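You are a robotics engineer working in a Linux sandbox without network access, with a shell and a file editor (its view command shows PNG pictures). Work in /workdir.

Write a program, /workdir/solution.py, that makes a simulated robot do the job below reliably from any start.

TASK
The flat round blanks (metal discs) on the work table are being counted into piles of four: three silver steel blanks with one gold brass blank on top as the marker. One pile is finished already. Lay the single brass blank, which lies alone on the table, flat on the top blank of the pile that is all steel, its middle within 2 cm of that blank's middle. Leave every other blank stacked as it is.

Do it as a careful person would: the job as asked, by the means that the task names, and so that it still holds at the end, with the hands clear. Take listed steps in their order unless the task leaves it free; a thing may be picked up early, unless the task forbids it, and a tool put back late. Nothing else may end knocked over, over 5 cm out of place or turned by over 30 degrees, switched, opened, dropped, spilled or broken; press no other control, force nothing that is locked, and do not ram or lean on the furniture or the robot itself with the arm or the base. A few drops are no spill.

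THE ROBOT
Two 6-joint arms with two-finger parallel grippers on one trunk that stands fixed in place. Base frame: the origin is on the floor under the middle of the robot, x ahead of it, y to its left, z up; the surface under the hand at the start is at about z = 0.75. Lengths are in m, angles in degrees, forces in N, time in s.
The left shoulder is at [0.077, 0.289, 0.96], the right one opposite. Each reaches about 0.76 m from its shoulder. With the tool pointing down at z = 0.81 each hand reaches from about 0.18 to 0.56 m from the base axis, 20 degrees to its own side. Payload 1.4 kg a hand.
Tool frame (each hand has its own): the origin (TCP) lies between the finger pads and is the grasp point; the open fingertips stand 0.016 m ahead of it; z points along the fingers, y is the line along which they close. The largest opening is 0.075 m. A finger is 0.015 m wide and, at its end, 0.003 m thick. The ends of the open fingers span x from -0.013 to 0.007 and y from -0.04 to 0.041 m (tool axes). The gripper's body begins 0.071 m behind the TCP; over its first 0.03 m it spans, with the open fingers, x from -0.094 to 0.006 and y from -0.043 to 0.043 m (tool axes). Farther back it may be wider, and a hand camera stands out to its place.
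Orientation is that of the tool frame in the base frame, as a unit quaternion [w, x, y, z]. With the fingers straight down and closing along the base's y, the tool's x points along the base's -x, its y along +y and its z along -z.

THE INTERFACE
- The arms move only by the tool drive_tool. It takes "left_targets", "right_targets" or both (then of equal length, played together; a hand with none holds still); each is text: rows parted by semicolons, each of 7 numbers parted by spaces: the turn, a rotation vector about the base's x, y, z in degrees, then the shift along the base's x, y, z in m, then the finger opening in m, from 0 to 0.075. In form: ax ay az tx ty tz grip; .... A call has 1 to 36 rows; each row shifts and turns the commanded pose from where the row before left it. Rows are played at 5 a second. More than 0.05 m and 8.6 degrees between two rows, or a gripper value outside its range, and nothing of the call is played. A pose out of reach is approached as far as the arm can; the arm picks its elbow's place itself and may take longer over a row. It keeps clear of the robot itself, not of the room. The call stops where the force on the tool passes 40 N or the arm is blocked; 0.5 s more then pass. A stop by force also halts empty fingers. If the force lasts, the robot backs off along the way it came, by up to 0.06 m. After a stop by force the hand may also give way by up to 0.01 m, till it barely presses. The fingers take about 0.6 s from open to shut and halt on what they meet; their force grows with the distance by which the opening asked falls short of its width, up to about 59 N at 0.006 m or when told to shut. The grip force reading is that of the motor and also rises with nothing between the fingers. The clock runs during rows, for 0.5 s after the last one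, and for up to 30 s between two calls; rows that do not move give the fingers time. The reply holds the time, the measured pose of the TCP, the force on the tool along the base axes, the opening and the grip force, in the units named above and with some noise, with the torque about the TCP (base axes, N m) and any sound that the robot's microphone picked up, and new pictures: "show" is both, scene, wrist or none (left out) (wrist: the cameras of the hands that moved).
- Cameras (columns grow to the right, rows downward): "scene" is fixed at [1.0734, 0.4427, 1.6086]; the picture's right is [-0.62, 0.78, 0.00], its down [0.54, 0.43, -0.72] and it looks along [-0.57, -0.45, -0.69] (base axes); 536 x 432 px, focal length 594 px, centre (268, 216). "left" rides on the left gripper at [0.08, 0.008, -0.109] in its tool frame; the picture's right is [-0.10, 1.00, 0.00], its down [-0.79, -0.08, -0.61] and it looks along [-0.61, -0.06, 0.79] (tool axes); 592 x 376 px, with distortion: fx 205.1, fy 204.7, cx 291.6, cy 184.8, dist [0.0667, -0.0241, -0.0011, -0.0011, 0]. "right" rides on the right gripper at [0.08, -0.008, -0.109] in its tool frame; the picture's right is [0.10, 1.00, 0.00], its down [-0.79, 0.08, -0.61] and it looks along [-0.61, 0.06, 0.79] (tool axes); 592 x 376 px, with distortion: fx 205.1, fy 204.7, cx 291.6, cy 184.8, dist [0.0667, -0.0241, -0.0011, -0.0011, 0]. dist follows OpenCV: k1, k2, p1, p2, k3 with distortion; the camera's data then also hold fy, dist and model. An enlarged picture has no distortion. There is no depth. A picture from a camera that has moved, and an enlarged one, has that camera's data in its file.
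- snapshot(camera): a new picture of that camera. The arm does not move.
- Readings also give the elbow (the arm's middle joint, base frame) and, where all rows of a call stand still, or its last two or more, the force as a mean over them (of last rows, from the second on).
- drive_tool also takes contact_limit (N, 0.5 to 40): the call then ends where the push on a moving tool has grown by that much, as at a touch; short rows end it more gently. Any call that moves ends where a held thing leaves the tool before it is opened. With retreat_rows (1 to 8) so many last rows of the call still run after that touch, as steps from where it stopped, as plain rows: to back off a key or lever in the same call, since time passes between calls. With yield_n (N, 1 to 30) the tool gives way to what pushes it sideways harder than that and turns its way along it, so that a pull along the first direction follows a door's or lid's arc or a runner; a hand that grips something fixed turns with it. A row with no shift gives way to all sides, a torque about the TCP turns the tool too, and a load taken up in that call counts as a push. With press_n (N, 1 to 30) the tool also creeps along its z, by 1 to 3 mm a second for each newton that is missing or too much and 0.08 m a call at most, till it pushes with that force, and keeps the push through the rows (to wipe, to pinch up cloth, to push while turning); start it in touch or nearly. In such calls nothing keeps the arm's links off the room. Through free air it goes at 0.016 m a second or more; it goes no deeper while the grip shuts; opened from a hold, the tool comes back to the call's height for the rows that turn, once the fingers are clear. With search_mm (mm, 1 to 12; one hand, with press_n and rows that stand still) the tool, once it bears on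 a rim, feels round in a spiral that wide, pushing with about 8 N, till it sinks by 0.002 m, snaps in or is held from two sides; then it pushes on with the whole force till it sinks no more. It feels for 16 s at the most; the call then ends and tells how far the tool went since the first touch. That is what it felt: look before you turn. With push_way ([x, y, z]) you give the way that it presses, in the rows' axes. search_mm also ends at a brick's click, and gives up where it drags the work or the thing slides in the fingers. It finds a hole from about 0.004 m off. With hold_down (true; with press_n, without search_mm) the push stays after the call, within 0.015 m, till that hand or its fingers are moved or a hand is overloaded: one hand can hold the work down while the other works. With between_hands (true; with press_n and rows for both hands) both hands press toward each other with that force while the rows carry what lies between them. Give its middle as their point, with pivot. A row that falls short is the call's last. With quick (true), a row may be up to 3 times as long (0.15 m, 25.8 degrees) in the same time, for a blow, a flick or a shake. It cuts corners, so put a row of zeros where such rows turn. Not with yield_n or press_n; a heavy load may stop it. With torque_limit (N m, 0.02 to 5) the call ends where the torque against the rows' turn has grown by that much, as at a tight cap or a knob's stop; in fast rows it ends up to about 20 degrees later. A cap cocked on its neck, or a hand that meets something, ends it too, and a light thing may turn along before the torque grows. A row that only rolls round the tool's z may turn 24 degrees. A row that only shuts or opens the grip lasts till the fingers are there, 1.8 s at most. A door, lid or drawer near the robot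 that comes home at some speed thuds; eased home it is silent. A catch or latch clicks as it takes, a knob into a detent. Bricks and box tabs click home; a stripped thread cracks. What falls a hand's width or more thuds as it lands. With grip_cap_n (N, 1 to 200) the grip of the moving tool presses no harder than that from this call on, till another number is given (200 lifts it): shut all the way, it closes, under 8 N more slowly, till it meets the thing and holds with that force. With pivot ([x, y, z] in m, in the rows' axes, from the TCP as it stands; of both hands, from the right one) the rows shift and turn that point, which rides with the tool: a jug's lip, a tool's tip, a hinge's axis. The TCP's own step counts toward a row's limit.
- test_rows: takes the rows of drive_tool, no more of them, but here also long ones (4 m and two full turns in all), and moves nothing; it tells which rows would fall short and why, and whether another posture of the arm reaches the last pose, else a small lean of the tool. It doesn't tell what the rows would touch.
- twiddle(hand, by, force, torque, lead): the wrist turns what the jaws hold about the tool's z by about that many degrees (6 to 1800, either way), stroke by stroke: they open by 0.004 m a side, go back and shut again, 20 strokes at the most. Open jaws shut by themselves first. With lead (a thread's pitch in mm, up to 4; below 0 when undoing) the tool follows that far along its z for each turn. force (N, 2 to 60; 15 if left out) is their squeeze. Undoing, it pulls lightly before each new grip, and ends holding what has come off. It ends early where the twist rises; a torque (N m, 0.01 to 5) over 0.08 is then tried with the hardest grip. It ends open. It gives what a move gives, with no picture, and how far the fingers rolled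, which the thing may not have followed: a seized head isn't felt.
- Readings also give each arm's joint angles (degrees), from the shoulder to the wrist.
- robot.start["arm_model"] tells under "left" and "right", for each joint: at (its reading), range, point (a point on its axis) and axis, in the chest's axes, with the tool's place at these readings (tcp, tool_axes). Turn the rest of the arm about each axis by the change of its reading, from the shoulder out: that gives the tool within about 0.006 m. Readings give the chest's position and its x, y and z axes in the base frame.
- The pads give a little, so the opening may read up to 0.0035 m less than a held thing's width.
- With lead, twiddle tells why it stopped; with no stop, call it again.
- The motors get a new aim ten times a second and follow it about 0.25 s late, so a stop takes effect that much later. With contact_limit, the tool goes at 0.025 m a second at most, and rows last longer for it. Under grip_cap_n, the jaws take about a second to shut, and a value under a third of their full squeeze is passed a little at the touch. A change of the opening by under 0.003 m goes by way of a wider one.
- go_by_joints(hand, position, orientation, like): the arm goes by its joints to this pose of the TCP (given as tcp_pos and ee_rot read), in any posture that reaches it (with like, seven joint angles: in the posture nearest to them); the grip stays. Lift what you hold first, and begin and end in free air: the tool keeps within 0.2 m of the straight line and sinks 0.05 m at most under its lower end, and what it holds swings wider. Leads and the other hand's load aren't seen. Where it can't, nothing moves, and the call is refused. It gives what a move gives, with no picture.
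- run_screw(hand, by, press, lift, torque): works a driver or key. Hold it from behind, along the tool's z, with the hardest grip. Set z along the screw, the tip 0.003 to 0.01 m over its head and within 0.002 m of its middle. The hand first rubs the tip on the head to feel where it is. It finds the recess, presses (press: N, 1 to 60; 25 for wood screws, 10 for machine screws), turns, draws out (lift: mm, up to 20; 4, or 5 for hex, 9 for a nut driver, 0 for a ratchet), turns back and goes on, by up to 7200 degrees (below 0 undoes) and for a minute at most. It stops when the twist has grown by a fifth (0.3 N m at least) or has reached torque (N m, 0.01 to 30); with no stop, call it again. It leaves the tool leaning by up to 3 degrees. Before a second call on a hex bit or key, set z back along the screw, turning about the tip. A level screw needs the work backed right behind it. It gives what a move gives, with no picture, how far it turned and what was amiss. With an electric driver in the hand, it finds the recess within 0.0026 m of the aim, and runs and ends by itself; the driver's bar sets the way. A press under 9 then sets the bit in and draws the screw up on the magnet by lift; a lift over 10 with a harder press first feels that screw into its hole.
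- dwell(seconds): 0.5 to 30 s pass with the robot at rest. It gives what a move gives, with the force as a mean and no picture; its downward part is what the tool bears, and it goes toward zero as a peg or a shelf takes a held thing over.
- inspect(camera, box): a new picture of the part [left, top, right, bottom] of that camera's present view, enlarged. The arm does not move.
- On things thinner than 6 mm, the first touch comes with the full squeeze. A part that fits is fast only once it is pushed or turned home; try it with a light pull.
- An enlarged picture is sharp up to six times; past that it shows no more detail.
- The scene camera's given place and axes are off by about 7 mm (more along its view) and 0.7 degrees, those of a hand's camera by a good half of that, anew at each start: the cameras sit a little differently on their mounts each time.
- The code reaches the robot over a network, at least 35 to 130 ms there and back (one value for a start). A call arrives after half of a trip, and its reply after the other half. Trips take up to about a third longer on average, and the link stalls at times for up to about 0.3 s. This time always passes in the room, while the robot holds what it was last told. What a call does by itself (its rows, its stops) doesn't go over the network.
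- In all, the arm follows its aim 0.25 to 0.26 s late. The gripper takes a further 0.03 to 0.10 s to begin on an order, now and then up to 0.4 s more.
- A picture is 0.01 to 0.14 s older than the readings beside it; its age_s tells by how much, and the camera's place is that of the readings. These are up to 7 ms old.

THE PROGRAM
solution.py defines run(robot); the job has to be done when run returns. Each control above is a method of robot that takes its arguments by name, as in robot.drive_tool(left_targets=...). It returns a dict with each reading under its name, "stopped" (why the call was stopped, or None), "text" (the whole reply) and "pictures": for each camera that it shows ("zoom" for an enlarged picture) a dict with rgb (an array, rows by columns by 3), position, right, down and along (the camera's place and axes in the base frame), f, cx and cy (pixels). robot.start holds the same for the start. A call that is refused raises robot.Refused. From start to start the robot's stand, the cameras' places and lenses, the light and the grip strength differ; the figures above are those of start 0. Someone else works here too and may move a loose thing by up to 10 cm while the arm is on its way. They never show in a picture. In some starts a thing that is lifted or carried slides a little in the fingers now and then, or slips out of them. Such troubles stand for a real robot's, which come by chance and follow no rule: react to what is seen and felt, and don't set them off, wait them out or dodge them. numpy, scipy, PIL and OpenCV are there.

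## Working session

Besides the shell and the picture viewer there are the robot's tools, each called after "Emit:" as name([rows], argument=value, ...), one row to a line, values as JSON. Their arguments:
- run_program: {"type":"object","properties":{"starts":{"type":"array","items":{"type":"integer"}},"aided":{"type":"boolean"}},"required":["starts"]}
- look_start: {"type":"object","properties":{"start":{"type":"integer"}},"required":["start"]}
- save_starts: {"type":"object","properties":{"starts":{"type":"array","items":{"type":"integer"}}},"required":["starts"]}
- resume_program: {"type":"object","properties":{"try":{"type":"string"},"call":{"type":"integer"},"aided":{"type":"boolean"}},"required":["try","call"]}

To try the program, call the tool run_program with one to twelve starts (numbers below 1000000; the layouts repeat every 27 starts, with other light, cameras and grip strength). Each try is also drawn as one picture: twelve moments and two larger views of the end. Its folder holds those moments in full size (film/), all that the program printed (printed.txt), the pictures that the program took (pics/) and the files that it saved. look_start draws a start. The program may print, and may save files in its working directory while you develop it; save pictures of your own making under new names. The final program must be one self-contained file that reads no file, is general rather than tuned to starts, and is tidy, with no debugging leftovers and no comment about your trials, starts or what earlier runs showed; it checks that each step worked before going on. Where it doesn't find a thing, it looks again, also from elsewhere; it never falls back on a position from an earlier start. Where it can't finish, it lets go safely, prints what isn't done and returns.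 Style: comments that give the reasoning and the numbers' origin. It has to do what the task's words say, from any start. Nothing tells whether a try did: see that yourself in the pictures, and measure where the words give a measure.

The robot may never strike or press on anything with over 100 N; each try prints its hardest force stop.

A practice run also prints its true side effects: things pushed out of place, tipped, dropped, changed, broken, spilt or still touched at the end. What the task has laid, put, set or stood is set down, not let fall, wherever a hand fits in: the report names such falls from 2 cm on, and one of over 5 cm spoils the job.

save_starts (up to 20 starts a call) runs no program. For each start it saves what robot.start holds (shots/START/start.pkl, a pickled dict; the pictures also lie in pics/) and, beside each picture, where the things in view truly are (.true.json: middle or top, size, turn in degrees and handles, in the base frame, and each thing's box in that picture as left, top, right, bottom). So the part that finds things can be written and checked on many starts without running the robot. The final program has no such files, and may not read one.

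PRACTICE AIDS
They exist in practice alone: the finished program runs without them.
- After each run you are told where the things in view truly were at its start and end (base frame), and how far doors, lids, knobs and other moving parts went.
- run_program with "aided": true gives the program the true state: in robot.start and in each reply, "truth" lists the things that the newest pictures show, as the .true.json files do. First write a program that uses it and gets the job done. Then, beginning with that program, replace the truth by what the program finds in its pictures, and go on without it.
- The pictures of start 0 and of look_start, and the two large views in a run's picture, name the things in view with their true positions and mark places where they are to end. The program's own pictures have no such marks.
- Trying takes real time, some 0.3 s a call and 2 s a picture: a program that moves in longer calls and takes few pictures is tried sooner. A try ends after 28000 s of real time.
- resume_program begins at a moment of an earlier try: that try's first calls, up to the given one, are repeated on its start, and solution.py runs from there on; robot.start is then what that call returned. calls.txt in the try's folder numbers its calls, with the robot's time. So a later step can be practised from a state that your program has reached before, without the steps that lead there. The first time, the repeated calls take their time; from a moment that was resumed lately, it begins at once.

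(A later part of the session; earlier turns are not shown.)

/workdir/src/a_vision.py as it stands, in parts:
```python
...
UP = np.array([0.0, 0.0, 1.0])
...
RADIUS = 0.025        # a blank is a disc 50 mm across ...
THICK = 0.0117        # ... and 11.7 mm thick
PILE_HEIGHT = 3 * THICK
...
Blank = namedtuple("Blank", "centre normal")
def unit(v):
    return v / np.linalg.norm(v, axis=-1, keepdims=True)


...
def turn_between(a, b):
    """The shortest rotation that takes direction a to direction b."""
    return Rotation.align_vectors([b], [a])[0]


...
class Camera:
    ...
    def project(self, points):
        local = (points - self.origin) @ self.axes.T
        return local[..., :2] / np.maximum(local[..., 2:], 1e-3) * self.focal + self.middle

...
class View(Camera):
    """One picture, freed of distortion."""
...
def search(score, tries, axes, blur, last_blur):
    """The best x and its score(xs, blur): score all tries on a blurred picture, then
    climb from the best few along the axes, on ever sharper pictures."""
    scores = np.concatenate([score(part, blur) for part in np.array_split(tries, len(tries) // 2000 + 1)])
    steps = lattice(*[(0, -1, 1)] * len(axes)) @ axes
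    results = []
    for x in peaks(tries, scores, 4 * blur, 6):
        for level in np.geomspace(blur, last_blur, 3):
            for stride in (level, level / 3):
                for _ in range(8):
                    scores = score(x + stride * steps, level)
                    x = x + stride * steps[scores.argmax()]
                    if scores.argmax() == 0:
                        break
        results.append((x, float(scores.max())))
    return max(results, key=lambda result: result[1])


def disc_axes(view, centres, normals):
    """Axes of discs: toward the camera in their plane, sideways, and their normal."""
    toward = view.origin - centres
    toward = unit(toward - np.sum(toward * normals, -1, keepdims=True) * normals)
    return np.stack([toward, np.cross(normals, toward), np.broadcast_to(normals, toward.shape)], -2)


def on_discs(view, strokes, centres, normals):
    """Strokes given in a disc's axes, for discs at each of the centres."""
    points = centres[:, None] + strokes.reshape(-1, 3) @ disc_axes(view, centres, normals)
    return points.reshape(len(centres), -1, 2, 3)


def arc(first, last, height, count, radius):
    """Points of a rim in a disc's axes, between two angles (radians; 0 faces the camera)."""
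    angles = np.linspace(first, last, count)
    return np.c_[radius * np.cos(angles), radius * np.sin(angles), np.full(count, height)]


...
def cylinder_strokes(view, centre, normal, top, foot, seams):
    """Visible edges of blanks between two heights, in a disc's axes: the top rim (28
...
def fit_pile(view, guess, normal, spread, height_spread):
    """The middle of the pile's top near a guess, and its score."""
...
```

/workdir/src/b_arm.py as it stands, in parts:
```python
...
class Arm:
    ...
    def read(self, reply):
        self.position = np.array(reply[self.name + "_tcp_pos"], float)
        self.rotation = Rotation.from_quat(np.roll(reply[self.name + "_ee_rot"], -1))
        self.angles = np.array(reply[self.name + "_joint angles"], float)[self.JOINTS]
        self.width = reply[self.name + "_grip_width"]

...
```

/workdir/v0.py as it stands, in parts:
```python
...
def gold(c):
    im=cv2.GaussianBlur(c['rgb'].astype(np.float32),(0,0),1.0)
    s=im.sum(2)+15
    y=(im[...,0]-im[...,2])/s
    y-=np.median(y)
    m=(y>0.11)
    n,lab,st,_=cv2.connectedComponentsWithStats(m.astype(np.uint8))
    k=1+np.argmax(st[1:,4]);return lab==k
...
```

```bash
cd /workdir && f(){ sed -e 's/ elbow.*w / w /' -e 's/ bias.*//' runs/006_start$1/notes.txt; }; echo == 11; f 11 | grep -v '^  move' ; echo == 12; f 12 | grep -v '^  move'
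```

```text
== 11
find_pile
   #2 fit_pile [606.8 51. 781.9] s 0.69
find_blank
   #4 fit_blank [472.6 -52.1 756.9] n [0. 0.] s 0.60 true [481. -56. 756.]
plan left (31, 0, True)
approach
   #7 fit_blank [483.4 -70.1 771.7] n [-3.   1.6] s 0.52 true [481. -56. 756.]
   #8 fit_fingers [-6.5 0.3 -4.9] s 0.51
   #9 fit_pile [620.9 32.4 806.1] s 0.56
plan left (32, 0, True)
line_up
   #11 fit_blank [546.5 -57.5 774.1] n [-2.6  0.1] s 0.49 true [547. -43. 756.]
plan left (33, 0, True)
approach
   #14 fit_blank [550.9 -52.3 773.2] n [-3.3  0.8] s 0.51 true [547. -43. 756.]
   #15 fit_pile [620.9 39. 805.4] s 0.54
plan left (32, 0, True)
line_up
   #17 fit_blank [548.2 -52.4 770.8] n [-2.7  1.4] s 0.54 true [547. -43. 756.]
   #19 fit_blank [548.8 -52.7 772. ] n [-3.4  0.9] s 0.51 true [547. -43. 756.]
   #21 fit_blank [546.2 -54.5 771.1] n [-2.6 -0.1] s 0.53 true [547. -43. 756.]
grasp
   #24 fit_blank [547.2 -53.1 792.9] n [-2.8 -0.2] s 0.50 true [547. -42. 776.]
carry
   #27 fit_blank [622.8 36.3 819.8] n [-2.3 -0.6] s 0.50 true [620. 43. 805.]
   #27 fit_pile [610.3 46.4 795.5] s 0.17
TROUBLE in see_pile_and_held the pile is not seen under the blank
free_hand
carry
set_down
find_pile
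   #37 fit_pile [606.9 50.9 782. ] s 0.65
find_blank
   #39 fit_blank [536.6 -36.2 758. ] n [0. 0.] s 0.62 true [544. -40. 756.]
plan left (30, 0, True)
approach
   #41 fit_blank [549.2 -50.9 771.1] n [-3.5  1.3] s 0.53 true [544. -40. 756.]
   #42 fit_pile [620.5 38.5 804.7] s 0.53
plan left (31, 0, True)
line_up
   #44 fit_blank [546. -50.1 770.5] n [-3.2  1. ] s 0.54 true [544. -40. 756.]
   #46 fit_blank [543.9 -52.7 772.2] n [-3.5 -0.7] s 0.53 true [544. -40. 756.]
   #48 fit_blank [544.4 -53.2 770.8] n [-3.3  1.2] s 0.54 true [544. -40. 756.]
   #50 fit_blank [544.5 -50.7 771. ] n [-2.7 -0.1] s 0.52 true [544. -40. 756.]
grasp
   #53 fit_blank [546.5 -51.4 792.4] n [-2.6  0.4] s 0.50 true [545. -42. 775.]
carry
STOP stopped in row 1 (left hand): the held thing left the tool; the commanded pose is now the measured one
TROUBLE in carry the left arm was stopped: stopped in row 1 (left hand): the held thing left the tool; the commanded pose is now the measured one
free_hand
find_blank
   #59 fit_blank [538. -37.7 756. ] n [0. 0.] s 0.64 true [546. -41. 756.]
plan left (33, 0, True)
approach
   #61 fit_blank [552.3 -52. 770.5] n [-3.6  1.6] s 0.51 true [546. -41. 756.]
   #62 fit_pile [621.1 38.6 804.2] s 0.51
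plan left (31, 0, True)
line_up
   #64 fit_blank [547.6 -52. 770.1] n [-3.3  1.2] s 0.54 true [546. -41. 756.]
   #66 fit_blank [546.2 -53. 772.1] n [-2.9 -0.4] s 0.51 true [546. -41. 756.]
   #68 fit_blank [546.8 -52.8 770.3] n [-2.9  1.3] s 0.52 true [546. -41. 756.]
   #70 fit_blank [548.3 -50.6 771.8] n [-3.1  1.3] s 0.54 true [546. -41. 756.]
   #72 fit_blank [546.6 -50.3 770.8] n [-2.3 -0.1] s 0.53 true [546. -41. 756.]
grasp
   #75 fit_blank [549. -49.1 792.2] n [-2.7 -0.4] s 0.48 true [547. -39. 775.]
carry
   #78 fit_blank [625.9 35.5 816. ] n [-3.8  0.6] s 0.50 true [621. 43. 802.]
   #78 fit_pile [620.6 42. 797.5] s 0.31
  apart 8.7
   #80 fit_blank [617.9 42.2 812.4] n [-0.5 -0.8] s 0.48 true [614. 49. 798.]
   #80 fit_pile [620.7 42. 798.7] s 0.41
  apart 2.2
set_down
is_done
   #87 fit_pile [618.5 41.9 801.2] s 0.35
   #87 fit_blank [620.8 41.7 806.4] n [-2.9 -1.9] s 0.55 true [618. 49. 791.]
done True
== 12
find_pile
   #2 fit_pile [661.  86.9 781.5] s 0.38
find_blank
   #4 fit_blank [524.1 -19.3 746.5] n [0. 0.] s 0.64 true [516. -21. 756.]
plan left (40, 0, True)
approach
   #7 fit_blank [510.1 -21. 763.5] n [-1.4  2.2] s 0.50 true [516. -21. 756.]
   #8 fit_fingers [ 3.2 3.1 -5. ] s 0.43
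   #9 fit_pile [648.2 83.5 792.4] s 0.48
plan left (36, 0, True)
line_up
   #11 fit_blank [ 497.4 -103.2 761. ] n [-2.2  2.9] s 0.34 true [500. -98. 756.]
   #13 fit_blank [493.2 -97.4 763.8] n [-0.7  1.2] s 0.51 true [500. -98. 756.]
plan left (37, 0, True)
approach
   #16 fit_blank [495.4 -99.3 764.7] n [-1.3  2.6] s 0.48 true [500. -98. 756.]
   #17 fit_pile [662.2 85. 786.7] s 0.36
plan left (39, 0, True)
line_up
   #19 fit_blank [496.7 -95.3 763.2] n [-1.5  2.5] s 0.46 true [500. -98. 756.]
   #21 fit_blank [496.2 -94.8 763.3] n [-0.7  1.7] s 0.48 true [500. -98. 756.]
grasp
   #24 fit_blank [497.7 -92. 782.4] n [-0.8  1.4] s 0.49 true [500. -95. 773.]
carry
   #27 fit_blank [662.9 84.5 811.2] n [-0.9  0.7] s 0.45 true [667. 79. 804.]
   #27 fit_pile [649.7 89.8 787. ] s 0.18
TROUBLE in see_pile_and_held the pile is not seen under the blank
free_hand
carry
set_down
find_pile
   #37 fit_pile [671.7 89. 797.3] s 0.39
find_blank
   #39 fit_blank [507.5 -94.7 746.7] n [0. 0.] s 0.69 true [500. -96. 756.]
plan left (39, 0, True)
approach
   #41 fit_blank [496.1 -93.2 764.1] n [-0.5  2.6] s 0.50 true [500. -96. 756.]
   #42 fit_pile [654.8 87.6 789. ] s 0.35
plan left (37, 0, True)
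line_up
   #44 fit_blank [494.4 -95.5 763.4] n [-1.5  2.1] s 0.48 true [500. -96. 756.]
   #46 fit_blank [494.5 -94.9 763.5] n [-0.8  1. ] s 0.46 true [500. -96. 756.]
grasp
   #49 fit_blank [494.4 -95.1 782.5] n [-0.6  0.4] s 0.49 true [498. -96. 773.]
carry
   #52 fit_blank [655.6 87.9 809.3] n [-1.1  0.7] s 0.49 true [660. 82. 802.]
   #52 fit_pile [646.4 90.3 792.4] s 0.31
  apart 9.9
   #54 fit_blank [641.8 90.6 802.9] n [-4.2  1.4] s 0.41 true [648. 86. 795.]
   #54 fit_blank [641.6 90.7 802.9] n [-4.   1.2] s 0.41 true [648. 86. 795.]
   #54 fit_pile [647.3 87.5 792.4] s 0.40
  apart 6.1
   #56 fit_blank [650.9 87.4 809.9] n [1.9 0.2] s 0.47 true [656. 83. 802.]
   #56 fit_pile [645.9 88.8 793. ] s 0.41
  apart 5.6
   #58 fit_blank [644.6 88.5 804.2] n [-0.4  0.3] s 0.42 true [650. 86. 795.]
   #58 fit_pile [648.8 85.9 792.3] s 0.37
  apart 4.6
set_down
is_done
   #65 fit_pile [646.1 86. 793. ] s 0.37
   #65 fit_blank [650.4 82.7 797.5] n [-6.7  2.3] s 0.44 true [656. 81. 791.]
done True
```

```bash
cd /workdir && cat > show.py <<'EOF'
import sys, pickle, numpy as np, cv2
# usage: show.py out cols width run:call ...
out, cols, width = sys.argv[1], int(sys.argv[2]), int(sys.argv[3])
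ims=[]; cache={}
for a in sys.argv[4:]:
    run, c = a.split(':')[:2]
    if run not in cache: cache[run]=pickle.load(open('runs/%s/log.pkl'%run,'rb'))
    r=cache[run][int(c)][2]
    p=r['pictures']; k=a.split(':')[2] if a.count(':')>1 else list(p)[0]
    im=np.asarray(p[k]['rgb']).astype(np.uint8)[...,::-1]
    im=cv2.resize(im,(width,int(width*376/592)),interpolation=cv2.INTER_CUBIC)
    cv2.putText(im,a,(4,14),cv2.FONT_HERSHEY_SIMPLEX,0.45,(0,255,0),1); ims.append(im)
while len(ims)%cols: ims.append(np.zeros_like(ims[0]))
cv2.imwrite(out,np.vstack([np.hstack(ims[i:i+cols]) for i in range(0,len(ims),cols)]))
EOF
python3 show.py v1.png 3 520 006_start11:27 006_start11:78 006_start11:80 006_start12:27 006_start12:52 006_start12:65 006_start4:40 006_start9:35 006_start9:52
```

```text
(no output)
```

View /workdir/v1.png

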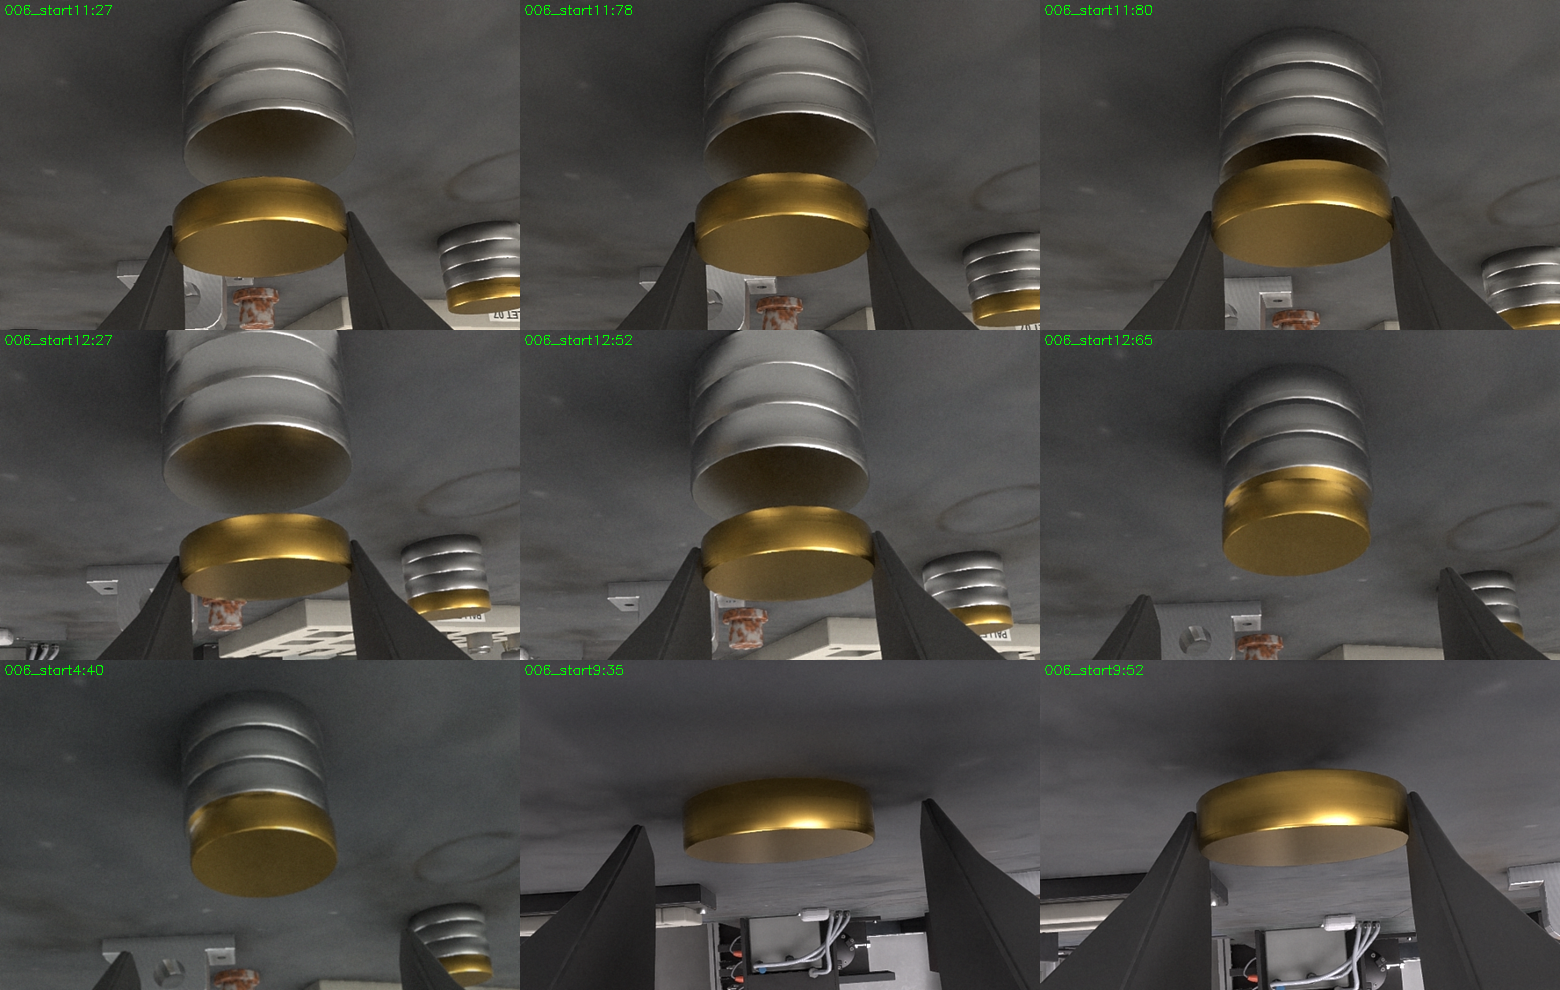

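```bash
cd /workdir && cat > summ.py <<'EOF'
import sys, pickle, glob, re, numpy as np
np.set_printoptions(precision=0, suppress=True)
for d in sorted(glob.glob('runs/%s_*'%sys.argv[1]), key=lambda s:int(s.split('start')[1])):
    log=pickle.load(open(d+'/log.pkl','rb')); notes=open(d+'/notes.txt').read()
    tr=[]
    for i,(m,k,r) in enumerate(log):
        t=[t['centre'] for t in r.get('truth',[]) if t['name']=='brass blank' and t['centre'][0]<.79]
        if t: tr.append((i,np.array(t[0]),r.get('left_grip_width')))
    ev=[]
    w=0.075
    for (i,a,wa),(j,b,wb) in zip(tr,tr[1:]):
        w=wb or w
        if a[2]<.758 and b[2]<.758 and np.linalg.norm(a-b)>.012: ev.append('moved #%d %s'%(j,(b-a)[:2]*1e3))
    top=max([t[1][2] for t in tr],default=0)
    sc={n:[float(x) for x in re.findall(n+r' .*? s (-?\d\.\d+)',notes)] for n in ('fit_blank','fit_pile','fit_fingers')}
    print(d[5:], 'top %.0f'%((top-.7558)*1e3) if tr else '', ev, ' '.join('%s %.2f'%(n[4:],min(v)) for n,v in sc.items() if v), 'apart', re.findall(r'apart (\S+)',notes), 'T:', [t[:48] for t in re.findall(r'TROUBLE in (\w+ .*)',notes)])
EOF
python3 summ.py 006; python3 - <<'EOF'
import pickle
log=pickle.load(open('/workdir/runs/006_start9/log.pkl','rb'))
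for i in (18,19):
    print(i, log[i][0]); print(log[i][2]['text'][:900]); print()
log=pickle.load(open('/workdir/runs/006_start11/log.pkl','rb'))
for i in (51,52,53,54):
    print(i, log[i][0], log[i][2].get('clock'), log[i][2].get('left_grip_width'), log[i][2].get('left_finger_force'), log[i][2].get('stopped'))
EOF
```

```text
006_start1 top 44 [] blank 0.52 pile 0.39 fingers 0.72 apart ['9.7', '3.4'] T: []
006_start2 top 45 [] blank 0.45 pile 0.25 fingers 0.49 apart ['9.1', '6.0', '3.1'] T: []
006_start3 top 45 ['moved #10 [-18. -52.]'] blank 0.47 pile 0.36 fingers 0.57 apart ['3.7', '2.3'] T: []
006_start4 top 42 ['moved #10 [ 68. -68.]'] blank 0.44 pile 0.30 fingers 0.48 apart ['5.1', '2.7'] T: []
006_start5 top 44 [] blank 0.54 pile 0.36 fingers 0.54 apart ['7.5', '2.0'] T: []
006_start6 top 43 ['moved #10 [ 47. -64.]'] blank 0.55 pile 0.40 fingers 0.73 apart ['8.5', '2.7'] T: []
006_start7 top 49 [] blank 0.43 pile 0.09 fingers 0.47 apart ['12.7', '2.0'] T: []
006_start8 top 47 [] blank 0.55 pile 0.37 fingers 0.44 apart ['7.2', '1.6'] T: []
006_start9 top 45 [] blank 0.50 pile 0.37 fingers 0.46 apart ['1.6'] T: ['grasp the left arm was stopped: stopped in row 6', 'grasp the left arm was stopped: stopped in row 6']
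006_start11 top 49 ['moved #10 [66. 13.]'] blank 0.48 pile 0.17 fingers 0.51 apart ['8.7', '2.2'] T: ['see_pile_and_held the pile is not seen under the', 'carry the left arm was stopped: stopped in row 1']
006_start12 top 48 ['moved #10 [-16. -77.]'] blank 0.34 pile 0.18 fingers 0.43 apart ['9.9', '6.1', '5.6', '4.6'] T: ['see_pile_and_held the pile is not seen under the']
006_start14 top 44 [] blank 0.57 pile 0.41 fingers 0.62 apart ['2.2'] T: []
18 drive_tool
clock: 25.4
left_tcp_pos: [0.5158, -0.0876, 0.7632]
left_ee_rot: [0.344, 0.317, 0.872, -0.143]
left_force: [-1.7, 2.4, 1.1]
left_mean force: [-0.97, 1.29, 1.29]
left_ft_torque: [0.03, -0.01, -0.02]
left_grip_width: 0.048
left_finger_force: 56.7
left_joint angles: [39.8, 59.1, 0.0, 75.2, 1.9, 88.0, 0.6]
left_elbow: [0.249, 0.1418, 1.0951]
right_tcp_pos: [0.2686, -0.3015, 1.0016]
right_ee_rot: [0.001, 0.002, 1.0, -0.002]
right_force: [1.5, 0.6, 1.4]
right_mean force: [2.2, 0.67, 1.12]
right_ft_torque: [0.01, -0.02, -0.06]
right_grip_width: 0.075
right_finger_force: 0.2
right_joint angles: [-0.2, -4.2, 0.0, 103.7, 80.4, 90.2, 0.0]
right_elbow: [0.0611, -0.2999, 1.2229]
left joints allow a turn about the tool's z of: [120.0, -120.0]
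chest position: [-0.0, -0.0001, 0.9602]
chest axes: [[1.0, 0.0, 0.0], [0.0, 1.0, 0.0], [0.0, 0.0, 1.0]]

19 drive_tool
clock: 27.8
left_tcp_pos: [0.5212, -0.0963, 0.8007]
left_ee_rot: [0.363, 0.318, 0.863, -0.151]
left_force: [0.2, 0.0, 0.8]
left_ft_torque: [0.02, 0.02, 0.01]
left_grip_width: 0.0
left_finger_force: 42.6
left_joint angles: [40.1, 55.7, 0.0, 74.0, 4.1, 88.1, 0.5]
left_elbow: [0.2419, 0.1468, 1.1091]
right_tcp_pos: [0.2687, -0.3014, 1.0014]
right_ee_rot: [0.001, 0.002, 1.0, -0.002]
right_force: [-1.0, -0.2, -0.2]
right_ft_torque: [-0.01, 0.0, 0.0]
right_grip_width: 0.075
right_finger_force: 0.0
right_joint angles: [-0.2, -4.2, 0.0, 103.7, 80.4, 90.2, 0.0]
right_elbow: [0.0611, -0.2999, 1.2229]
left joints allow a turn about the tool's z of: [120.0, -120.0]
chest position: [-0.0, -0.0001, 0.9602]
chest axes: [[1.0, 0.0, 0.0], [0.0, 1.0, 0.0], [0.0, 0.0, 1.0]]
stopped in row 6 (left hand): the held thing left the tool; the commanded pose is now the measured one

51 drive_tool 77.4 0.0488 56.8 None
52 drive_tool 79.1 0.0488 56.7 None
53 inspect None None None None
54 drive_tool 81.4 0.0 39.2 stopped in row 1 (left hand): the held thing left the tool; the commanded pose is now the measured one
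```

```bash
cd /workdir && grep -v '^  move' runs/006_start6/notes.txt | head -24; cat > t_pile.py <<'EOF'
import pickle, numpy as np, cv2, re, glob, sys
exec(open('src/a_vision.py').read())
def hide(view, b):
    rims=np.vstack([arc(0,6.2,z,32,RADIUS) for z in (-THICK/2,THICK/2)])
    px=view.project(b.centre+rims@disc_axes(view,*b))
    view.gold0=view.gold
    view.gold=cv2.fillConvexPoly(np.zeros(view.gold.shape,np.uint8),cv2.convexHull(px.round().astype(np.int32)),1)>0
    view._slopes={}
for d in sorted(glob.glob('runs/006_*')):
    log=pickle.load(open(d+'/log.pkl','rb')); notes=open(d+'/notes.txt').read()
    B={int(m[0]):m[1:] for m in re.findall(r'#(\d+) fit_blank \[(.*?)\] n \[(.*?)\] s \S+ true \[(.*?)\]',notes)}
    P={int(m[0]):m[1:] for m in re.findall(r'#(\d+) fit_pile \[(.*?)\] s (\S+)',notes)}
    f=lambda s: np.array(s.split(),float)
    tp=np.array([t['centre'] for t in log[0][2]['truth'] if t['name']=='steel blank' and t['centre'][0]<.79][0])
    for c in sorted(set(B)&set(P)):
        v=View(log[c][2]['pictures']['zoom']); n=np.radians(f(B[c][1])); b=Blank(f(B[c][0])/1e3, unit(np.r_[n,1]))
        hide(v,b)
        tb=f(B[c][2])/1e3; gap=tb[2]-0.7909
        top,s=fit_pile(v,b.centre-(THICK/2+gap)*b.normal,b.normal,0.025,0.009)
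        R=turn_between(b.normal,UP)
        true=np.r_[tb[:2]-tp[:2],gap+THICK/2]*1e3
        print(d[9:],c,'old %s'%P[c][1],'new %.2f'%s,'err old',np.round(R.apply(b.centre-f(P[c][0])/1e3)*1e3-true,1),'new',np.round(R.apply(b.centre-top)*1e3-true,1))
EOF
python3 t_pile.py
```

```text
find_pile
   #2 fit_pile [651.6 32.3 780.2] s 0.71
find_blank
   #4 fit_blank [518.6 -71.3 751.9] n [0. 0.] s 0.55 true [516. -92. 756.]
plan left (42, 0, True)
approach
   #7 fit_blank [514.5 -84.1 756. ] n [-0.8 -0.4] s 0.63 true [516. -92. 756.]
   #8 fit_fingers [ 2.7 2.5 -8.7] s 0.73
   #9 fit_pile [648.7 22.5 790.2] s 0.64
plan left (44, 0, True)
line_up
   #11 fit_blank [ 561.3 -152.  756.7] n [-1.7 -1.7] s 0.59 true [ 563. -156. 756.]
   #13 fit_blank [ 560.9 -151.3 757. ] n [-1.7 -1.9] s 0.59 true [ 563. -156. 756.]
plan right (46, 0, True)
approach
   #17 fit_blank [ 562.5 -156.3 749.3] n [-0.6  0.9] s 0.61 true [ 563. -156. 756.]
   #18 fit_fingers [ 2.4 -1.3 0.8] s 0.76
   #19 fit_pile [653.4 22.3 773.2] s 0.65
plan right (46, 0, True)
line_up
   #21 fit_blank [ 563.9 -157.4 749.2] n [-0.5  0.4] s 0.59 true [ 563. -156. 756.]
   #23 fit_blank [ 565.2 -157.8 749.1] n [0.6 0.6] s 0.61 true [ 563. -156. 756.]
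grasp
   #26 fit_blank [ 565.8 -159.2 771.1] n [0.9 0.4] s 0.58 true [ 563. -157. 776.]
start1 21 old 0.41 new 0.45 err old [ 1.6 -0.7  0.1] new [ 2.2 -0.9 -0.4]
start1 23 old 0.43 new 0.43 err old [ 2.7 -0.3 -0.6] new [ 3.2 -0.5 -1.3]
start1 30 old 0.39 new 0.38 err old [ 0.7 -0.4 -0.7] new [ 0.4 -0.4 -0.6]
start11 27 old 0.17 new 0.38 err old [ 8.5 -2.8  3.9] new [-0.7  0.5  0.7]
start11 78 old 0.31 new 0.34 err old [0.5 0.3 1.1] new [ 3.6 -1.3 -2.7]
start11 80 old 0.41 new 0.46 err old [-1.7  1.4  0.8] new [-3.3  2.1  2.4]
start11 87 old 0.35 new 0.40 err old [-0.4  1.  -0.9] new [-1.2  1.6  0.2]
start12 27 old 0.18 new 0.29 err old [-2.4  0.4  5. ] new [ 0.7 -0.  -0.1]
start12 52 old 0.31 new 0.37 err old [ 0.5  0.4 -0.3] new [ 0.5  0.3 -0.5]
start12 54 old 0.40 new 0.33 err old [-2.  2.  1.] new [ 1.2  0.3 -2.4]
start12 56 old 0.41 new 0.44 err old [-0.6  0.5  0.1] new [-4.   2.1  3.2]
start12 58 old 0.37 new 0.44 err old [-3.1  1.5  2. ] new [-3.5  2.1  2.6]
start12 65 old 0.37 new 0.33 err old [-0.2  0.5 -2.1] new [ 3.1 -0.7 -6.3]
start14 20 old 0.45 new 0.53 err old [ 0.7 -0.4  0.1] new [ 0.9 -0.6 -0.2]
start14 27 old 0.41 new 0.37 err old [-0.7  0.8  0.3] new [ 0.2  0.3 -0.6]
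start2 21 old 0.25 new 0.33 err old [ 1.1 -1.7 -0.7] new [ 1.7 -1.9 -1.5]
start2 23 old 0.30 new 0.30 err old [-0.7  0.2 -0.6] new [-6.2  3.6  5.2]
start2 25 old 0.39 new 0.42 err old [-3.3  0.8  2.5] new [-2.2  0.5  1.6]
start2 31 old 0.32 new 0.39 err old [-0.3 -0.7 -0. ] new [-2.1  0.5  2.1]
start3 29 old 0.47 new 0.49 err old [ 1.  -0.2 -0.2] new [ 1.  -0.2 -0.4]
start3 31 old 0.45 new 0.47 err old [1.  0.  0.3] new [ 1.5 -0.4 -0.1]
start3 38 old 0.36 new 0.33 err old [-0.7  0.4 -0.9] new [ 1.  -0.6 -2.7]
start4 31 old 0.36 new 0.39 err old [-0.2 -0.2  0.3] new [-0.6 -0.2  0.4]
start4 33 old 0.40 new 0.47 err old [-0.9  0.9  1.4] new [0.3 0.2 0.4]
start4 40 old 0.30 new 0.35 err old [-6.2  3.9  5.5] new [-1.6  1.1  1.1]
start4 48 old 0.34 new 0.33 err old [-1.4  0.8  0.6] new [-3.1  1.8  1.8]
start5 22 old 0.44 new 0.51 err old [-0.1  0.1  0.4] new [-0.6  0.3  0.8]
start5 24 old 0.37 new 0.48 err old [ 1.  -0.6  0.5] new [ 0.7 -0.6  0.6]
start5 31 old 0.39 new 0.39 err old [ 0.6 -1.1 -1.9] new [ 0.6 -0.9 -1.8]
start6 29 old 0.49 new 0.48 err old [-1.6 -0.4  1. ] new [ 0.6  0.3 -0.4]
start6 31 old 0.48 new 0.49 err old [-1.3 -0.4  1.4] new [-0.9 -0.2  1.1]
start6 38 old 0.40 new 0.46 err old [ 0.6  0.4 -0.8] new [ 1.4  0.9 -1.8]
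start7 21 old 0.40 new 0.45 err old [-0.5  0.6  1.4] new [-0.3  0.6  1.1]
start7 23 old 0.37 new 0.43 err old [-0.5  1.   1.8] new [ 2.5 -0.4 -1.4]
start7 30 old 0.09 new 0.14 err old [ -3.8   3.4 -15.7] new [-17.    7.9   9.5]
start7 32 old 0.37 new 0.36 err old [ 0.5  0.7 -0.4] new [ 0.1  1.1 -0.1]
start8 23 old 0.40 new 0.44 err old [ 0.3 -0.3 -0.1] new [ 0.3 -0.3 -0.1]
start8 25 old 0.41 new 0.46 err old [-0.5  0.3  1. ] new [-1.4  1.   2. ]
start8 32 old 0.37 new 0.33 err old [-0.9 -0.   0.6] new [-0.  -0.1 -0.3]
start9 55 old 0.51 new 0.52 err old [ 0.4 -0.6  0.6] new [ 0.8 -0.8  0.4]
start9 62 old 0.37 new 0.35 err old [ 1.8 -1.  -1.7] new [ 2.2 -1.  -2.1]
```

```bash
cd /workdir && sed -n '/^set_down/,$p' runs/006_start7/notes.txt | cut -c1-110; cat > t_pile2.py <<'EOF'
import pickle, numpy as np, cv2, re, glob, sys
exec(open('t_pile.py').read().split('for d in')[0])
ims=[]
for a in sys.argv[1:]:
    s,c=a.split(':'); c=int(c); d='runs/006_start'+s
    log=pickle.load(open(d+'/log.pkl','rb')); notes=open(d+'/notes.txt').read()
    B={int(m[0]):m[1:] for m in re.findall(r'#(\d+) fit_blank \[(.*?)\] n \[(.*?)\] s \S+ true \[(.*?)\]',notes)}
    f=lambda s: np.array(s.split(),float)
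    tp=np.array([t['centre'] for t in log[0][2]['truth'] if t['name']=='steel blank' and t['centre'][0]<.79][0])
    pic=log[c][2]['pictures']['zoom']; v=View(pic); n=np.radians(f(B[c][1])); b=Blank(f(B[c][0])/1e3, unit(np.r_[n,1]))
    hide(v,b); tb=f(B[c][2])/1e3; gap=tb[2]-0.7909
    truetop=b.centre-turn_between(UP,b.normal).apply(np.r_[tb[:2]-tp[:2],gap+THICK/2])
    top,sc=fit_pile(v,b.centre-(THICK/2+gap)*b.normal,b.normal,0.025,0.009)
    top2,sc2=fit_pile(v,truetop,b.normal,0.003,0.001)
    print(a,'fit %.2f'%sc,'near true %.2f'%sc2, np.round((top2-truetop)*1e3,1))
    im=cv2.resize(np.asarray(pic['rgb']).astype(np.uint8)[...,::-1],None,fx=1.3,fy=1.3,interpolation=cv2.INTER_CUBIC)
    im=np.clip(im*1.4,0,255).astype(np.uint8)
    for t,col in ((top,(0,0,255)),(top2,(0,255,0))):
        st=on_discs(v,cylinder_strokes(v,t,b.normal,0,-PILE_HEIGHT,[-THICK,-2*THICK]),t[None],b.normal)[0]
        for p in (v.project(st.mean(axis=1))+.5)*1.3: cv2.circle(im,tuple(int(x) for x in p),1,col,-1)
    ims.append(im)
cv2.imwrite('v2.png',np.vstack([np.hstack(ims[i:i+2]) for i in range(0,len(ims),2)]))
EOF
python3 t_pile2.py 7:30 2:23 12:56 11:78
```

```text
set_down
  move l t 39.2 by [ 2.2 -1.1 -6.2] err [-0. -0.2 3.8] 0.3deg elbow 34.7 w 0.0484 bias [ 0.   0.2 -0.  -0.1 -0
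  move l t 40.6 by [ 0. 0. -3.] err [-1.8 -0.1 -3.3] 0.6deg elbow 35.1 w 0.0484 bias [ 0.   0.2 -0.  -0.1 -0.1
  move l t 42.0 by [ 0. 0. -3.] err [0. 0.1 2.5] 0.4deg elbow 35.2 w 0.0484 bias [ 0.   0.2 -0.  -0.1 -0.1  0.
  move l t 45.3 by [ 0.  0. 26.4] err [-0.7 1. -1.1] 0.3deg elbow 30.5 w 0.0752 bias [ 0.2  0.6 -1.   0.4  0.1
is_done
  move l t 47.1 by [-28.1 10.6 10. ] err [ 3.6 -1.3 0.2] 0.2deg elbow 52.6 w 0.0752 bias [ 0.1 -0.2  0.5 -0.2 
   #30 fit_pile [657.3 72.3 798.9] s 0.09
   #30 fit_blank [651.7 74.3 789. ] n [-0.9  2.2] s 0.49 true [649. 84. 791.]
  move l t 51.1 by [-23.4  8.8 10. ] err [-1.2 0.3 -5. ] 0.6deg elbow 65.4 w 0.0752 bias [ 0.1 -0.5  0.6 -0.3 
   #32 fit_pile [664.9 73.1 802.9] s 0.37
   #32 fit_blank [663.  73.1 808.3] n [-3.8  2.7] s 0.54 true [649. 84. 791.]
done True
  move l t 54.7 by [-74.8 28.3 27.5] err [-1.6 -1.4 1. ] 0.6deg elbow 91.8 w 0.0752 bias [ 0.1 -0.2  0.2 -0.1 
7:30 fit 0.14 near true 0.03 [-2.1 -3.2 -0.9]
2:23 fit 0.30 near true 0.27 [ 1.7 -1.1 -1. ]
12:56 fit 0.44 near true 0.36 [ 1.1 -0.8 -0.7]
11:78 fit 0.34 near true 0.35 [-2.   0.4  0.8]
```

View /workdir/v2.png

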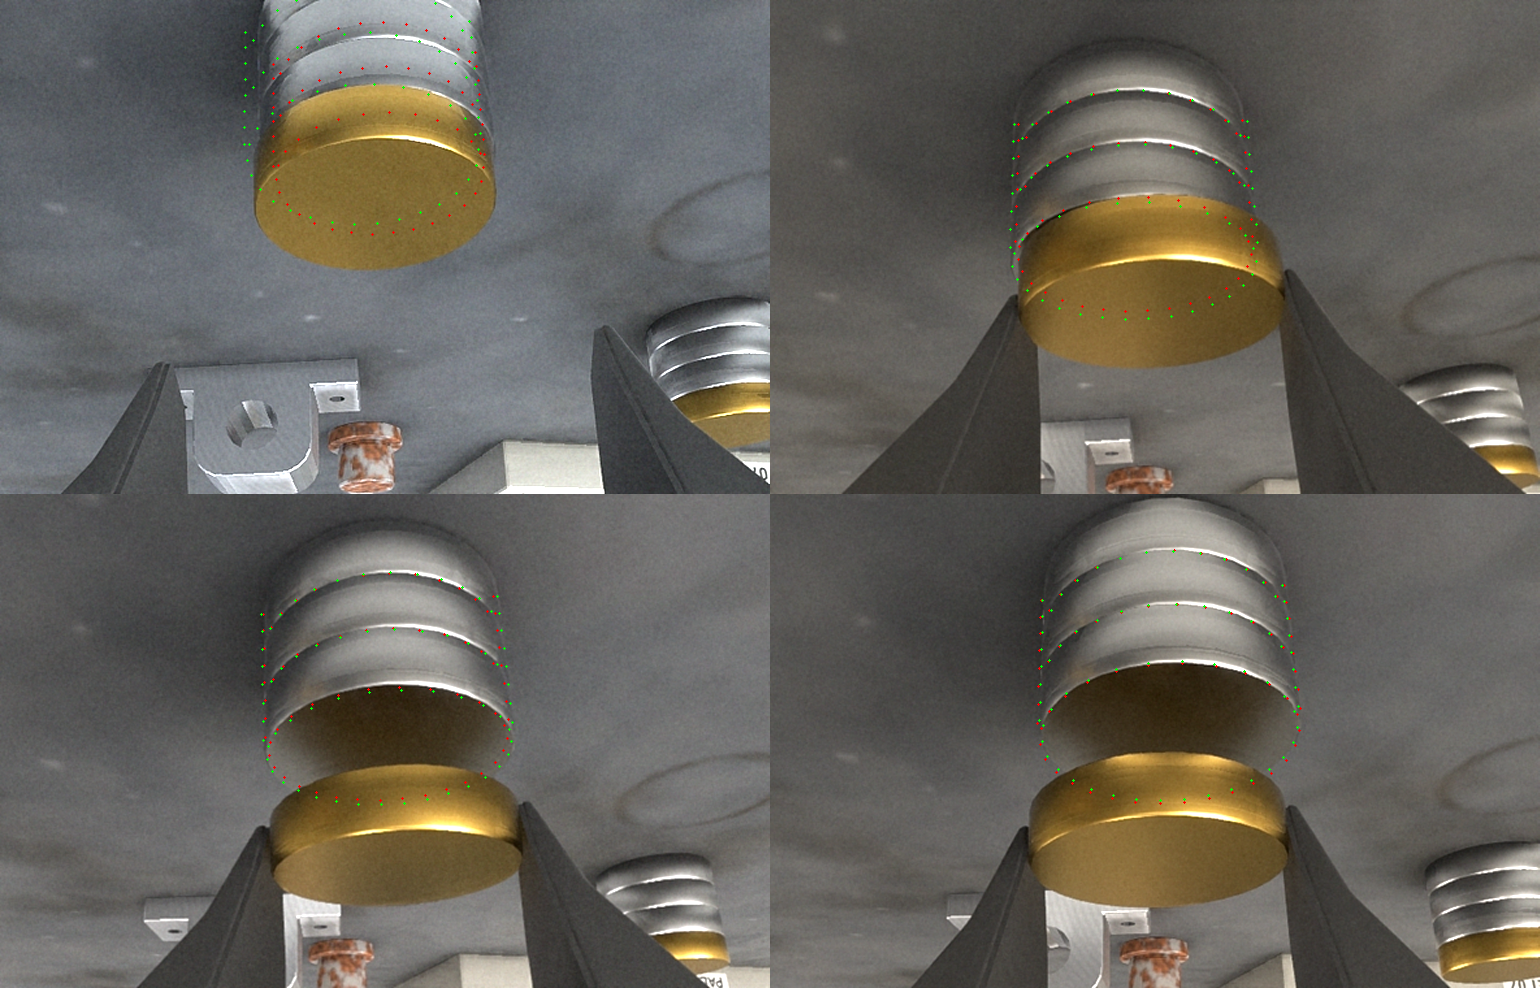

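```bash
cd /workdir && python3 - <<'EOF'
import pickle, numpy as np
np.set_printoptions(precision=4, suppress=True)
log=pickle.load(open('/workdir/runs/006_start7/log.pkl','rb'))
for i in range(22,34):
    m,k,r=log[i]
    if m=='inspect':
        p=r['pictures']['zoom']; print(i,k,np.array(p['position']),np.array(p['along']),p['f'],p['cx'],p['cy'],p.get('age_s'))
    else: print(i,r['clock'],r['left_tcp_pos'],r['left_ee_rot'],r['left_joint angles'],r['left_force'], len(k['left_targets'].split(';')))
print(log[30][2]['text'])
EOF
grep -n -B1 -A3 'apart' runs/006_start7/notes.txt | cut -c1-120; python3 show.py v1.png 3 520 006_start7:23 006_start7:30 006_start7:32
```

```text
22 35.8 [0.6489, 0.0772, 0.8263] [0.313, 0.166, 0.933, -0.067] [20.4, 69.2, 0.0, 36.9, 36.6, 88.9, 0.6] [-10.3, 2.5, -2.1] 5
23 {'camera': 'left', 'box': [191, 83, 393, 211]} [0.5305 0.1305 0.8646] [ 0.8781 -0.4023 -0.259 ] 610.3 294.2 300.0 0.022
24 39.2 [0.6511, 0.0759, 0.8239] [0.313, 0.167, 0.932, -0.072] [20.3, 70.6, 0.0, 34.7, 37.3, 88.3, 0.6] [-4.7, 1.4, -0.2] 4
25 40.6 [0.6493, 0.0758, 0.8176] [0.308, 0.168, 0.934, -0.073] [20.3, 71.0, 0.0, 35.1, 37.2, 88.1, 0.6] [7.8, -2.8, 3.8] 4
26 42.0 [0.6493, 0.0759, 0.8171] [0.307, 0.168, 0.934, -0.076] [20.2, 70.9, 0.0, 35.2, 37.0, 87.8, 0.6] [1.4, -1.2, 3.4] 4
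27 43.6 [0.6479, 0.0771, 0.812] [0.303, 0.168, 0.935, -0.076] [20.1, 71.2, 0.0, 35.6, 36.8, 87.5, 0.6] [-7.1, 1.8, 0.7] 4
28 45.3 [0.6472, 0.0781, 0.8373] [0.302, 0.168, 0.935, -0.078] [19.9, 70.9, 0.0, 30.5, 42.4, 87.2, 0.5] [-14.9, 4.7, 0.5] 5
29 47.1 [0.6227, 0.0874, 0.8475] [0.303, 0.167, 0.935, -0.078] [19.9, 58.4, 0.0, 52.6, 32.8, 87.2, 0.5] [10.0, -4.3, 0.8] 6
30 {'camera': 'left', 'box': [203, 82, 387, 199]} [0.5059 0.1423 0.8879] [ 0.8678 -0.4139 -0.2749] 668.0 284.9 331.5 0.034
31 51.1 [0.5981, 0.0965, 0.8525] [0.298, 0.167, 0.937, -0.077] [19.9, 50.7, 0.0, 65.4, 28.2, 87.2, 0.5] [6.9, -1.8, -0.4] 5
32 {'camera': 'left', 'box': [217, 98, 377, 200]} [0.4815 0.1513 0.8945] [ 0.8654 -0.4131 -0.2837] 766.2 276.0 321.7 0.021
33 54.7 [0.5217, 0.1234, 0.881] [0.289, 0.171, 0.939, -0.07] [20.2, 31.0, 0.0, 91.8, 22.7, 87.8, 0.2] [6.3, -1.8, -0.6] 7
3.26 times; it has an f, cx and cy of its own
27-   #21 fit_pile [666.1 70.3 799.5] s 0.40
28:  apart 12.7
29-  move l t 35.8 by [11.5 4.9 -3.9] err [ 0.  0.4 -0.7] 0.3deg elbow 36.9 w 0.0484 bias [ 0.1 -0.3  0.5 -0.3 -0.1  0. 
30-   #23 fit_blank [665.9 71.4 813.2] n [-4.8  2.9] s 0.43 true [650. 85. 798.]
31-   #23 fit_pile [668.6 69.7 798.7] s 0.37
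32:  apart 2.0
33-set_down
34-  move l t 39.2 by [ 2.2 -1.1 -6.2] err [-0. -0.2 3.8] 0.3deg elbow 34.7 w 0.0484 bias [ 0.   0.2 -0.  -0.1 -0.1  0.1
35-  move l t 40.6 by [ 0. 0. -3.] err [-1.8 -0.1 -3.3] 0.6deg elbow 35.1 w 0.0484 bias [ 0.   0.2 -0.  -0.1 -0.1  0.1]
```

View /workdir/v1.png

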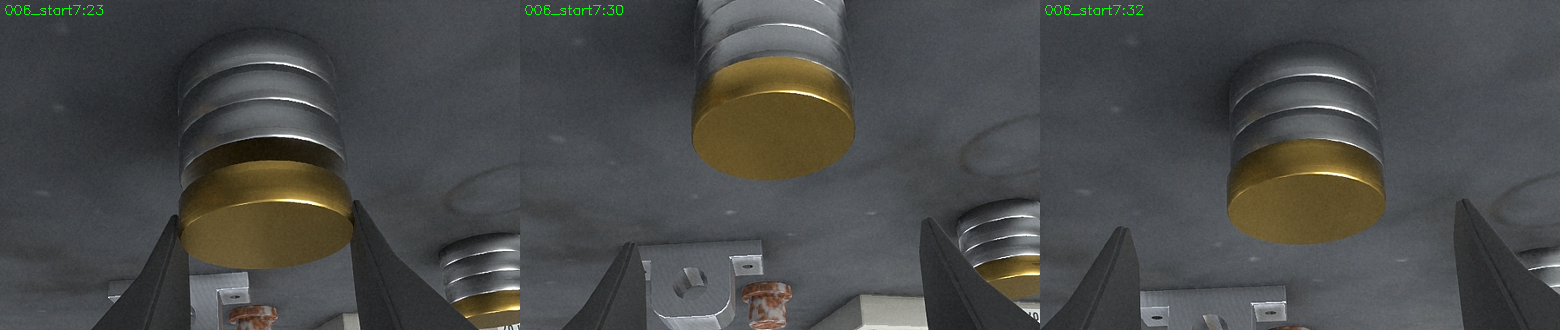

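```bash
cd /workdir && cp solution.py sol_006.py && cat > solution.py <<'EOF'
import pickle
def run(robot):
    log=[]
    for i in range(5):
        log.append(('inspect',{},robot.inspect(camera='left', box=[203, 82, 387, 199])))
    log.append(('dwell',{},robot.dwell(seconds=1)))
    log.append(('inspect',{},robot.inspect(camera='left', box=[203, 82, 387, 199])))
    pickle.dump(log,open('log.pkl','wb'))
EOF
```

```text
(no output)
```

Emit:
resume_program(try="006_start7", call=29)

```text
start 7: the program ran to its end; ended at 49 s after 7 calls; force stops 0; side effects: none; picture: runs/007_start7/film.png
truly, at the start (base frame, m): brass blank middle [0.516, -0.021, 0.756], turned -135.0 degrees; steel blank middle [0.651, 0.085, 0.779], turned -135.0 degrees; steel blank middle [0.651, 0.085, 0.767], turned -135.0 degrees; steel blank middle [0.651, 0.085, 0.756], turned -135.0 degrees; gauge probe middle [0.506, -0.414, 0.975], slid to 0.0 (shut 0.0, open 0.11); white measure button middle [0.414, -0.372, 0.776], slid to -0.0 (shut 0.0, open 0.004); second table drawer middle [0.561, 0.038, 0.63], slid to 0.0 (shut 0.0, open 0.34); green wheel button middle [0.332, -0.467, 0.814], slid to -0.0 (shut 0.0, open 0.004); red stop button middle [0.294, -0.506, 0.814], slid to -0.0 (shut 0.0, open 0.004); third table drawer middle [0.21, -0.314, 0.63], slid to 0.0 (shut 0.0, open 0.34)
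truly, at the end (base frame, m): brass blank middle [0.649, 0.084, 0.791], turned -120.0 degrees; steel blank middle [0.651, 0.085, 0.779], turned -135.0 degrees; steel blank middle [0.651, 0.085, 0.767], turned -135.0 degrees; steel blank middle [0.651, 0.085, 0.756], turned -135.0 degrees; second table drawer middle [0.561, 0.038, 0.63], slid to 0.0 (shut 0.0, open 0.34); brass blank middle [0.863, 0.127, 0.791], turned -135.0 degrees; aluminium bearing housing middle [0.806, -0.056, 0.775], turned -117.0 degrees; steel blank middle [0.863, 0.127, 0.779], turned -135.0 degrees; steel blank middle [0.863, 0.127, 0.767], turned -135.0 degrees; steel blank middle [0.863, 0.127, 0.756], turned -135.0 degrees; green wheel button middle [0.332, -0.467, 0.814], slid to -0.0 (shut 0.0, open 0.004); gauge probe middle [0.506, -0.414, 0.975], slid to 0.0 (shut 0.0, open 0.11); white measure button middle [0.414, -0.372, 0.776], slid to -0.0 (shut 0.0, open 0.004); red stop button middle [0.294, -0.506, 0.814], slid to -0.0 (shut 0.0, open 0.004); blue cycle button middle [0.255, -0.544, 0.814], slid to -0.0 (shut 0.0, open 0.004); yellow reset button middle [0.296, -0.586, 0.814], slid to -0.0 (shut 0.0, open 0.004)
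truly, parts that move: gauge probe slides from 0 (shut) to 110 (open) mm: 0 at the start, 0 to 0 on the way, 0 at the end; white measure button slides from 0 (shut) to 4 (open) mm: -0 at the start, -0 to -0 on the way, -0 at the end; second table drawer slides from 0 (shut) to 340 (open) mm: 0 at the start, 0 to 0 on the way, 0 at the end; green wheel button slides from 0 (shut) to 4 (open) mm: -0 at the start, -0 to -0 on the way, -0 at the end; red stop button slides from 0 (shut) to 4 (open) mm: -0 at the start, -0 to -0 on the way, -0 at the end; third table drawer slides from 0 (shut) to 340 (open) mm: 0 at the start, 0 to 0 on the way, 0 at the end; blue cycle button slides from 0 (shut) to 4 (open) mm: -0 at the start, -0 to -0 on the way, -0 at the end; yellow reset button slides from 0 (shut) to 4 (open) mm: -0 at the start, -0 to -0 on the way, -0 at the end
```

```bash
cd /workdir && cp sol_006.py solution.py && python3 - <<'EOF'
import pickle, numpy as np, cv2
log=pickle.load(open('/workdir/runs/007_start7/log.pkl','rb'))
old=pickle.load(open('/workdir/runs/006_start7/log.pkl','rb'))[30]
for m,k,r in [old]+log:
    if m=='inspect':
        p=r['pictures']['zoom']; im=np.asarray(p['rgb']).astype(float)
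        g=(im[...,0]-im[...,2])/(im.sum(2)+15)>0.15; g[:,450:]=0; g[280:]=0
        print(np.argwhere(g).mean(0).round(1), np.round(p['position'],4), np.round(p['along'],4), p['age_s'])
    else: print(r['clock'], r['left_tcp_pos'], r['left_joint angles'], r['left_force'])
EOF
```

```text
[137.3 286.9] [0.5059 0.1423 0.8879] [ 0.8678 -0.4139 -0.2749] 0.034
[125.7 285.3] [0.5057 0.1422 0.8877] [ 0.8678 -0.414  -0.275 ] 0.04
[149.3 288.4] [0.5057 0.1422 0.8876] [ 0.8677 -0.414  -0.2752] 0.028
[167.3 290.6] [0.5056 0.1422 0.8876] [ 0.8677 -0.414  -0.2753] 0.038
[189.6 293.4] [0.5057 0.1422 0.8877] [ 0.8678 -0.414  -0.2751] 0.025
[207.  295.6] [0.5056 0.1422 0.8876] [ 0.8676 -0.4139 -0.2755] 0.046
49.3 [0.6209, 0.0882, 0.8446] [19.9, 58.3, 0.0, 53.1, 32.8, 87.2, 0.5] [9.1, -3.7, 0.2]
[228.2 298.7] [0.5042 0.1431 0.8861] [ 0.8658 -0.4129 -0.2827] 0.03
```

```bash
cd /workdir && python3 - <<'EOF'
import pickle
log=pickle.load(open('/workdir/runs/006_start7/log.pkl','rb'))
rows={i:log[i][1]['left_targets'] for i in (28,29,31)}
for i in rows: print(i, rows[i].replace(';','\n   '))
open('solution.py','w').write('''import pickle
ROWS=%r
def run(robot):
    log=[]
    for c,n in ((28,5),(29,14),(31,5)):
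        log.append(('drive',{},robot.drive_tool(left_targets=ROWS[c])))
        for i in range(n):
            log.append(('inspect',{},robot.inspect(camera='left', box=[173, 42, 417, 197])))
    pickle.dump(log,open('log.pkl','wb'))
''' % rows)
EOF
```

```text
28 -0.587975 -0.382215 -0.125112 0.001724 0.000155 0.015342 0.075000
   -0.246401 -0.682130 0.000000 0.001492 -0.000539 0.017050 0.075000
   0.202948 0.561835 0.000000 -0.001347 0.000486 0.002964 0.075000
   0.314758 0.871366 -0.000000 -0.001921 0.000694 -0.005975 0.075000
   0.000000 0.000000 0.000000 0.000000 0.000000 0.000000 0.075000
29 -0.503588 -1.203819 -0.029994 -0.000280 0.000373 0.012042 0.075000
   0.012057 -0.005592 -0.017427 -0.006909 0.002619 0.002474 0.075000
   0.015359 -0.007131 -0.022203 -0.008589 0.003255 0.003049 0.075000
   0.012815 -0.005943 -0.018523 -0.006945 0.002633 0.002469 0.075000
   0.004990 -0.002314 -0.007213 -0.002657 0.001008 0.000942 0.075000
   0.000000 0.000000 0.000000 0.000000 0.000000 0.000000 0.075000
31 -0.010128 -0.032168 0.025723 -0.002426 0.000931 0.001481 0.075000
   0.015619 -0.007249 -0.022575 -0.008444 0.003195 0.003405 0.075000
   0.016153 -0.007495 -0.023348 -0.008424 0.003189 0.003406 0.075000
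   0.006854 -0.003180 -0.009906 -0.003485 0.001319 0.001411 0.075000
   0.000000 0.000000 0.000000 0.000000 0.000000 0.000000 0.075000
```

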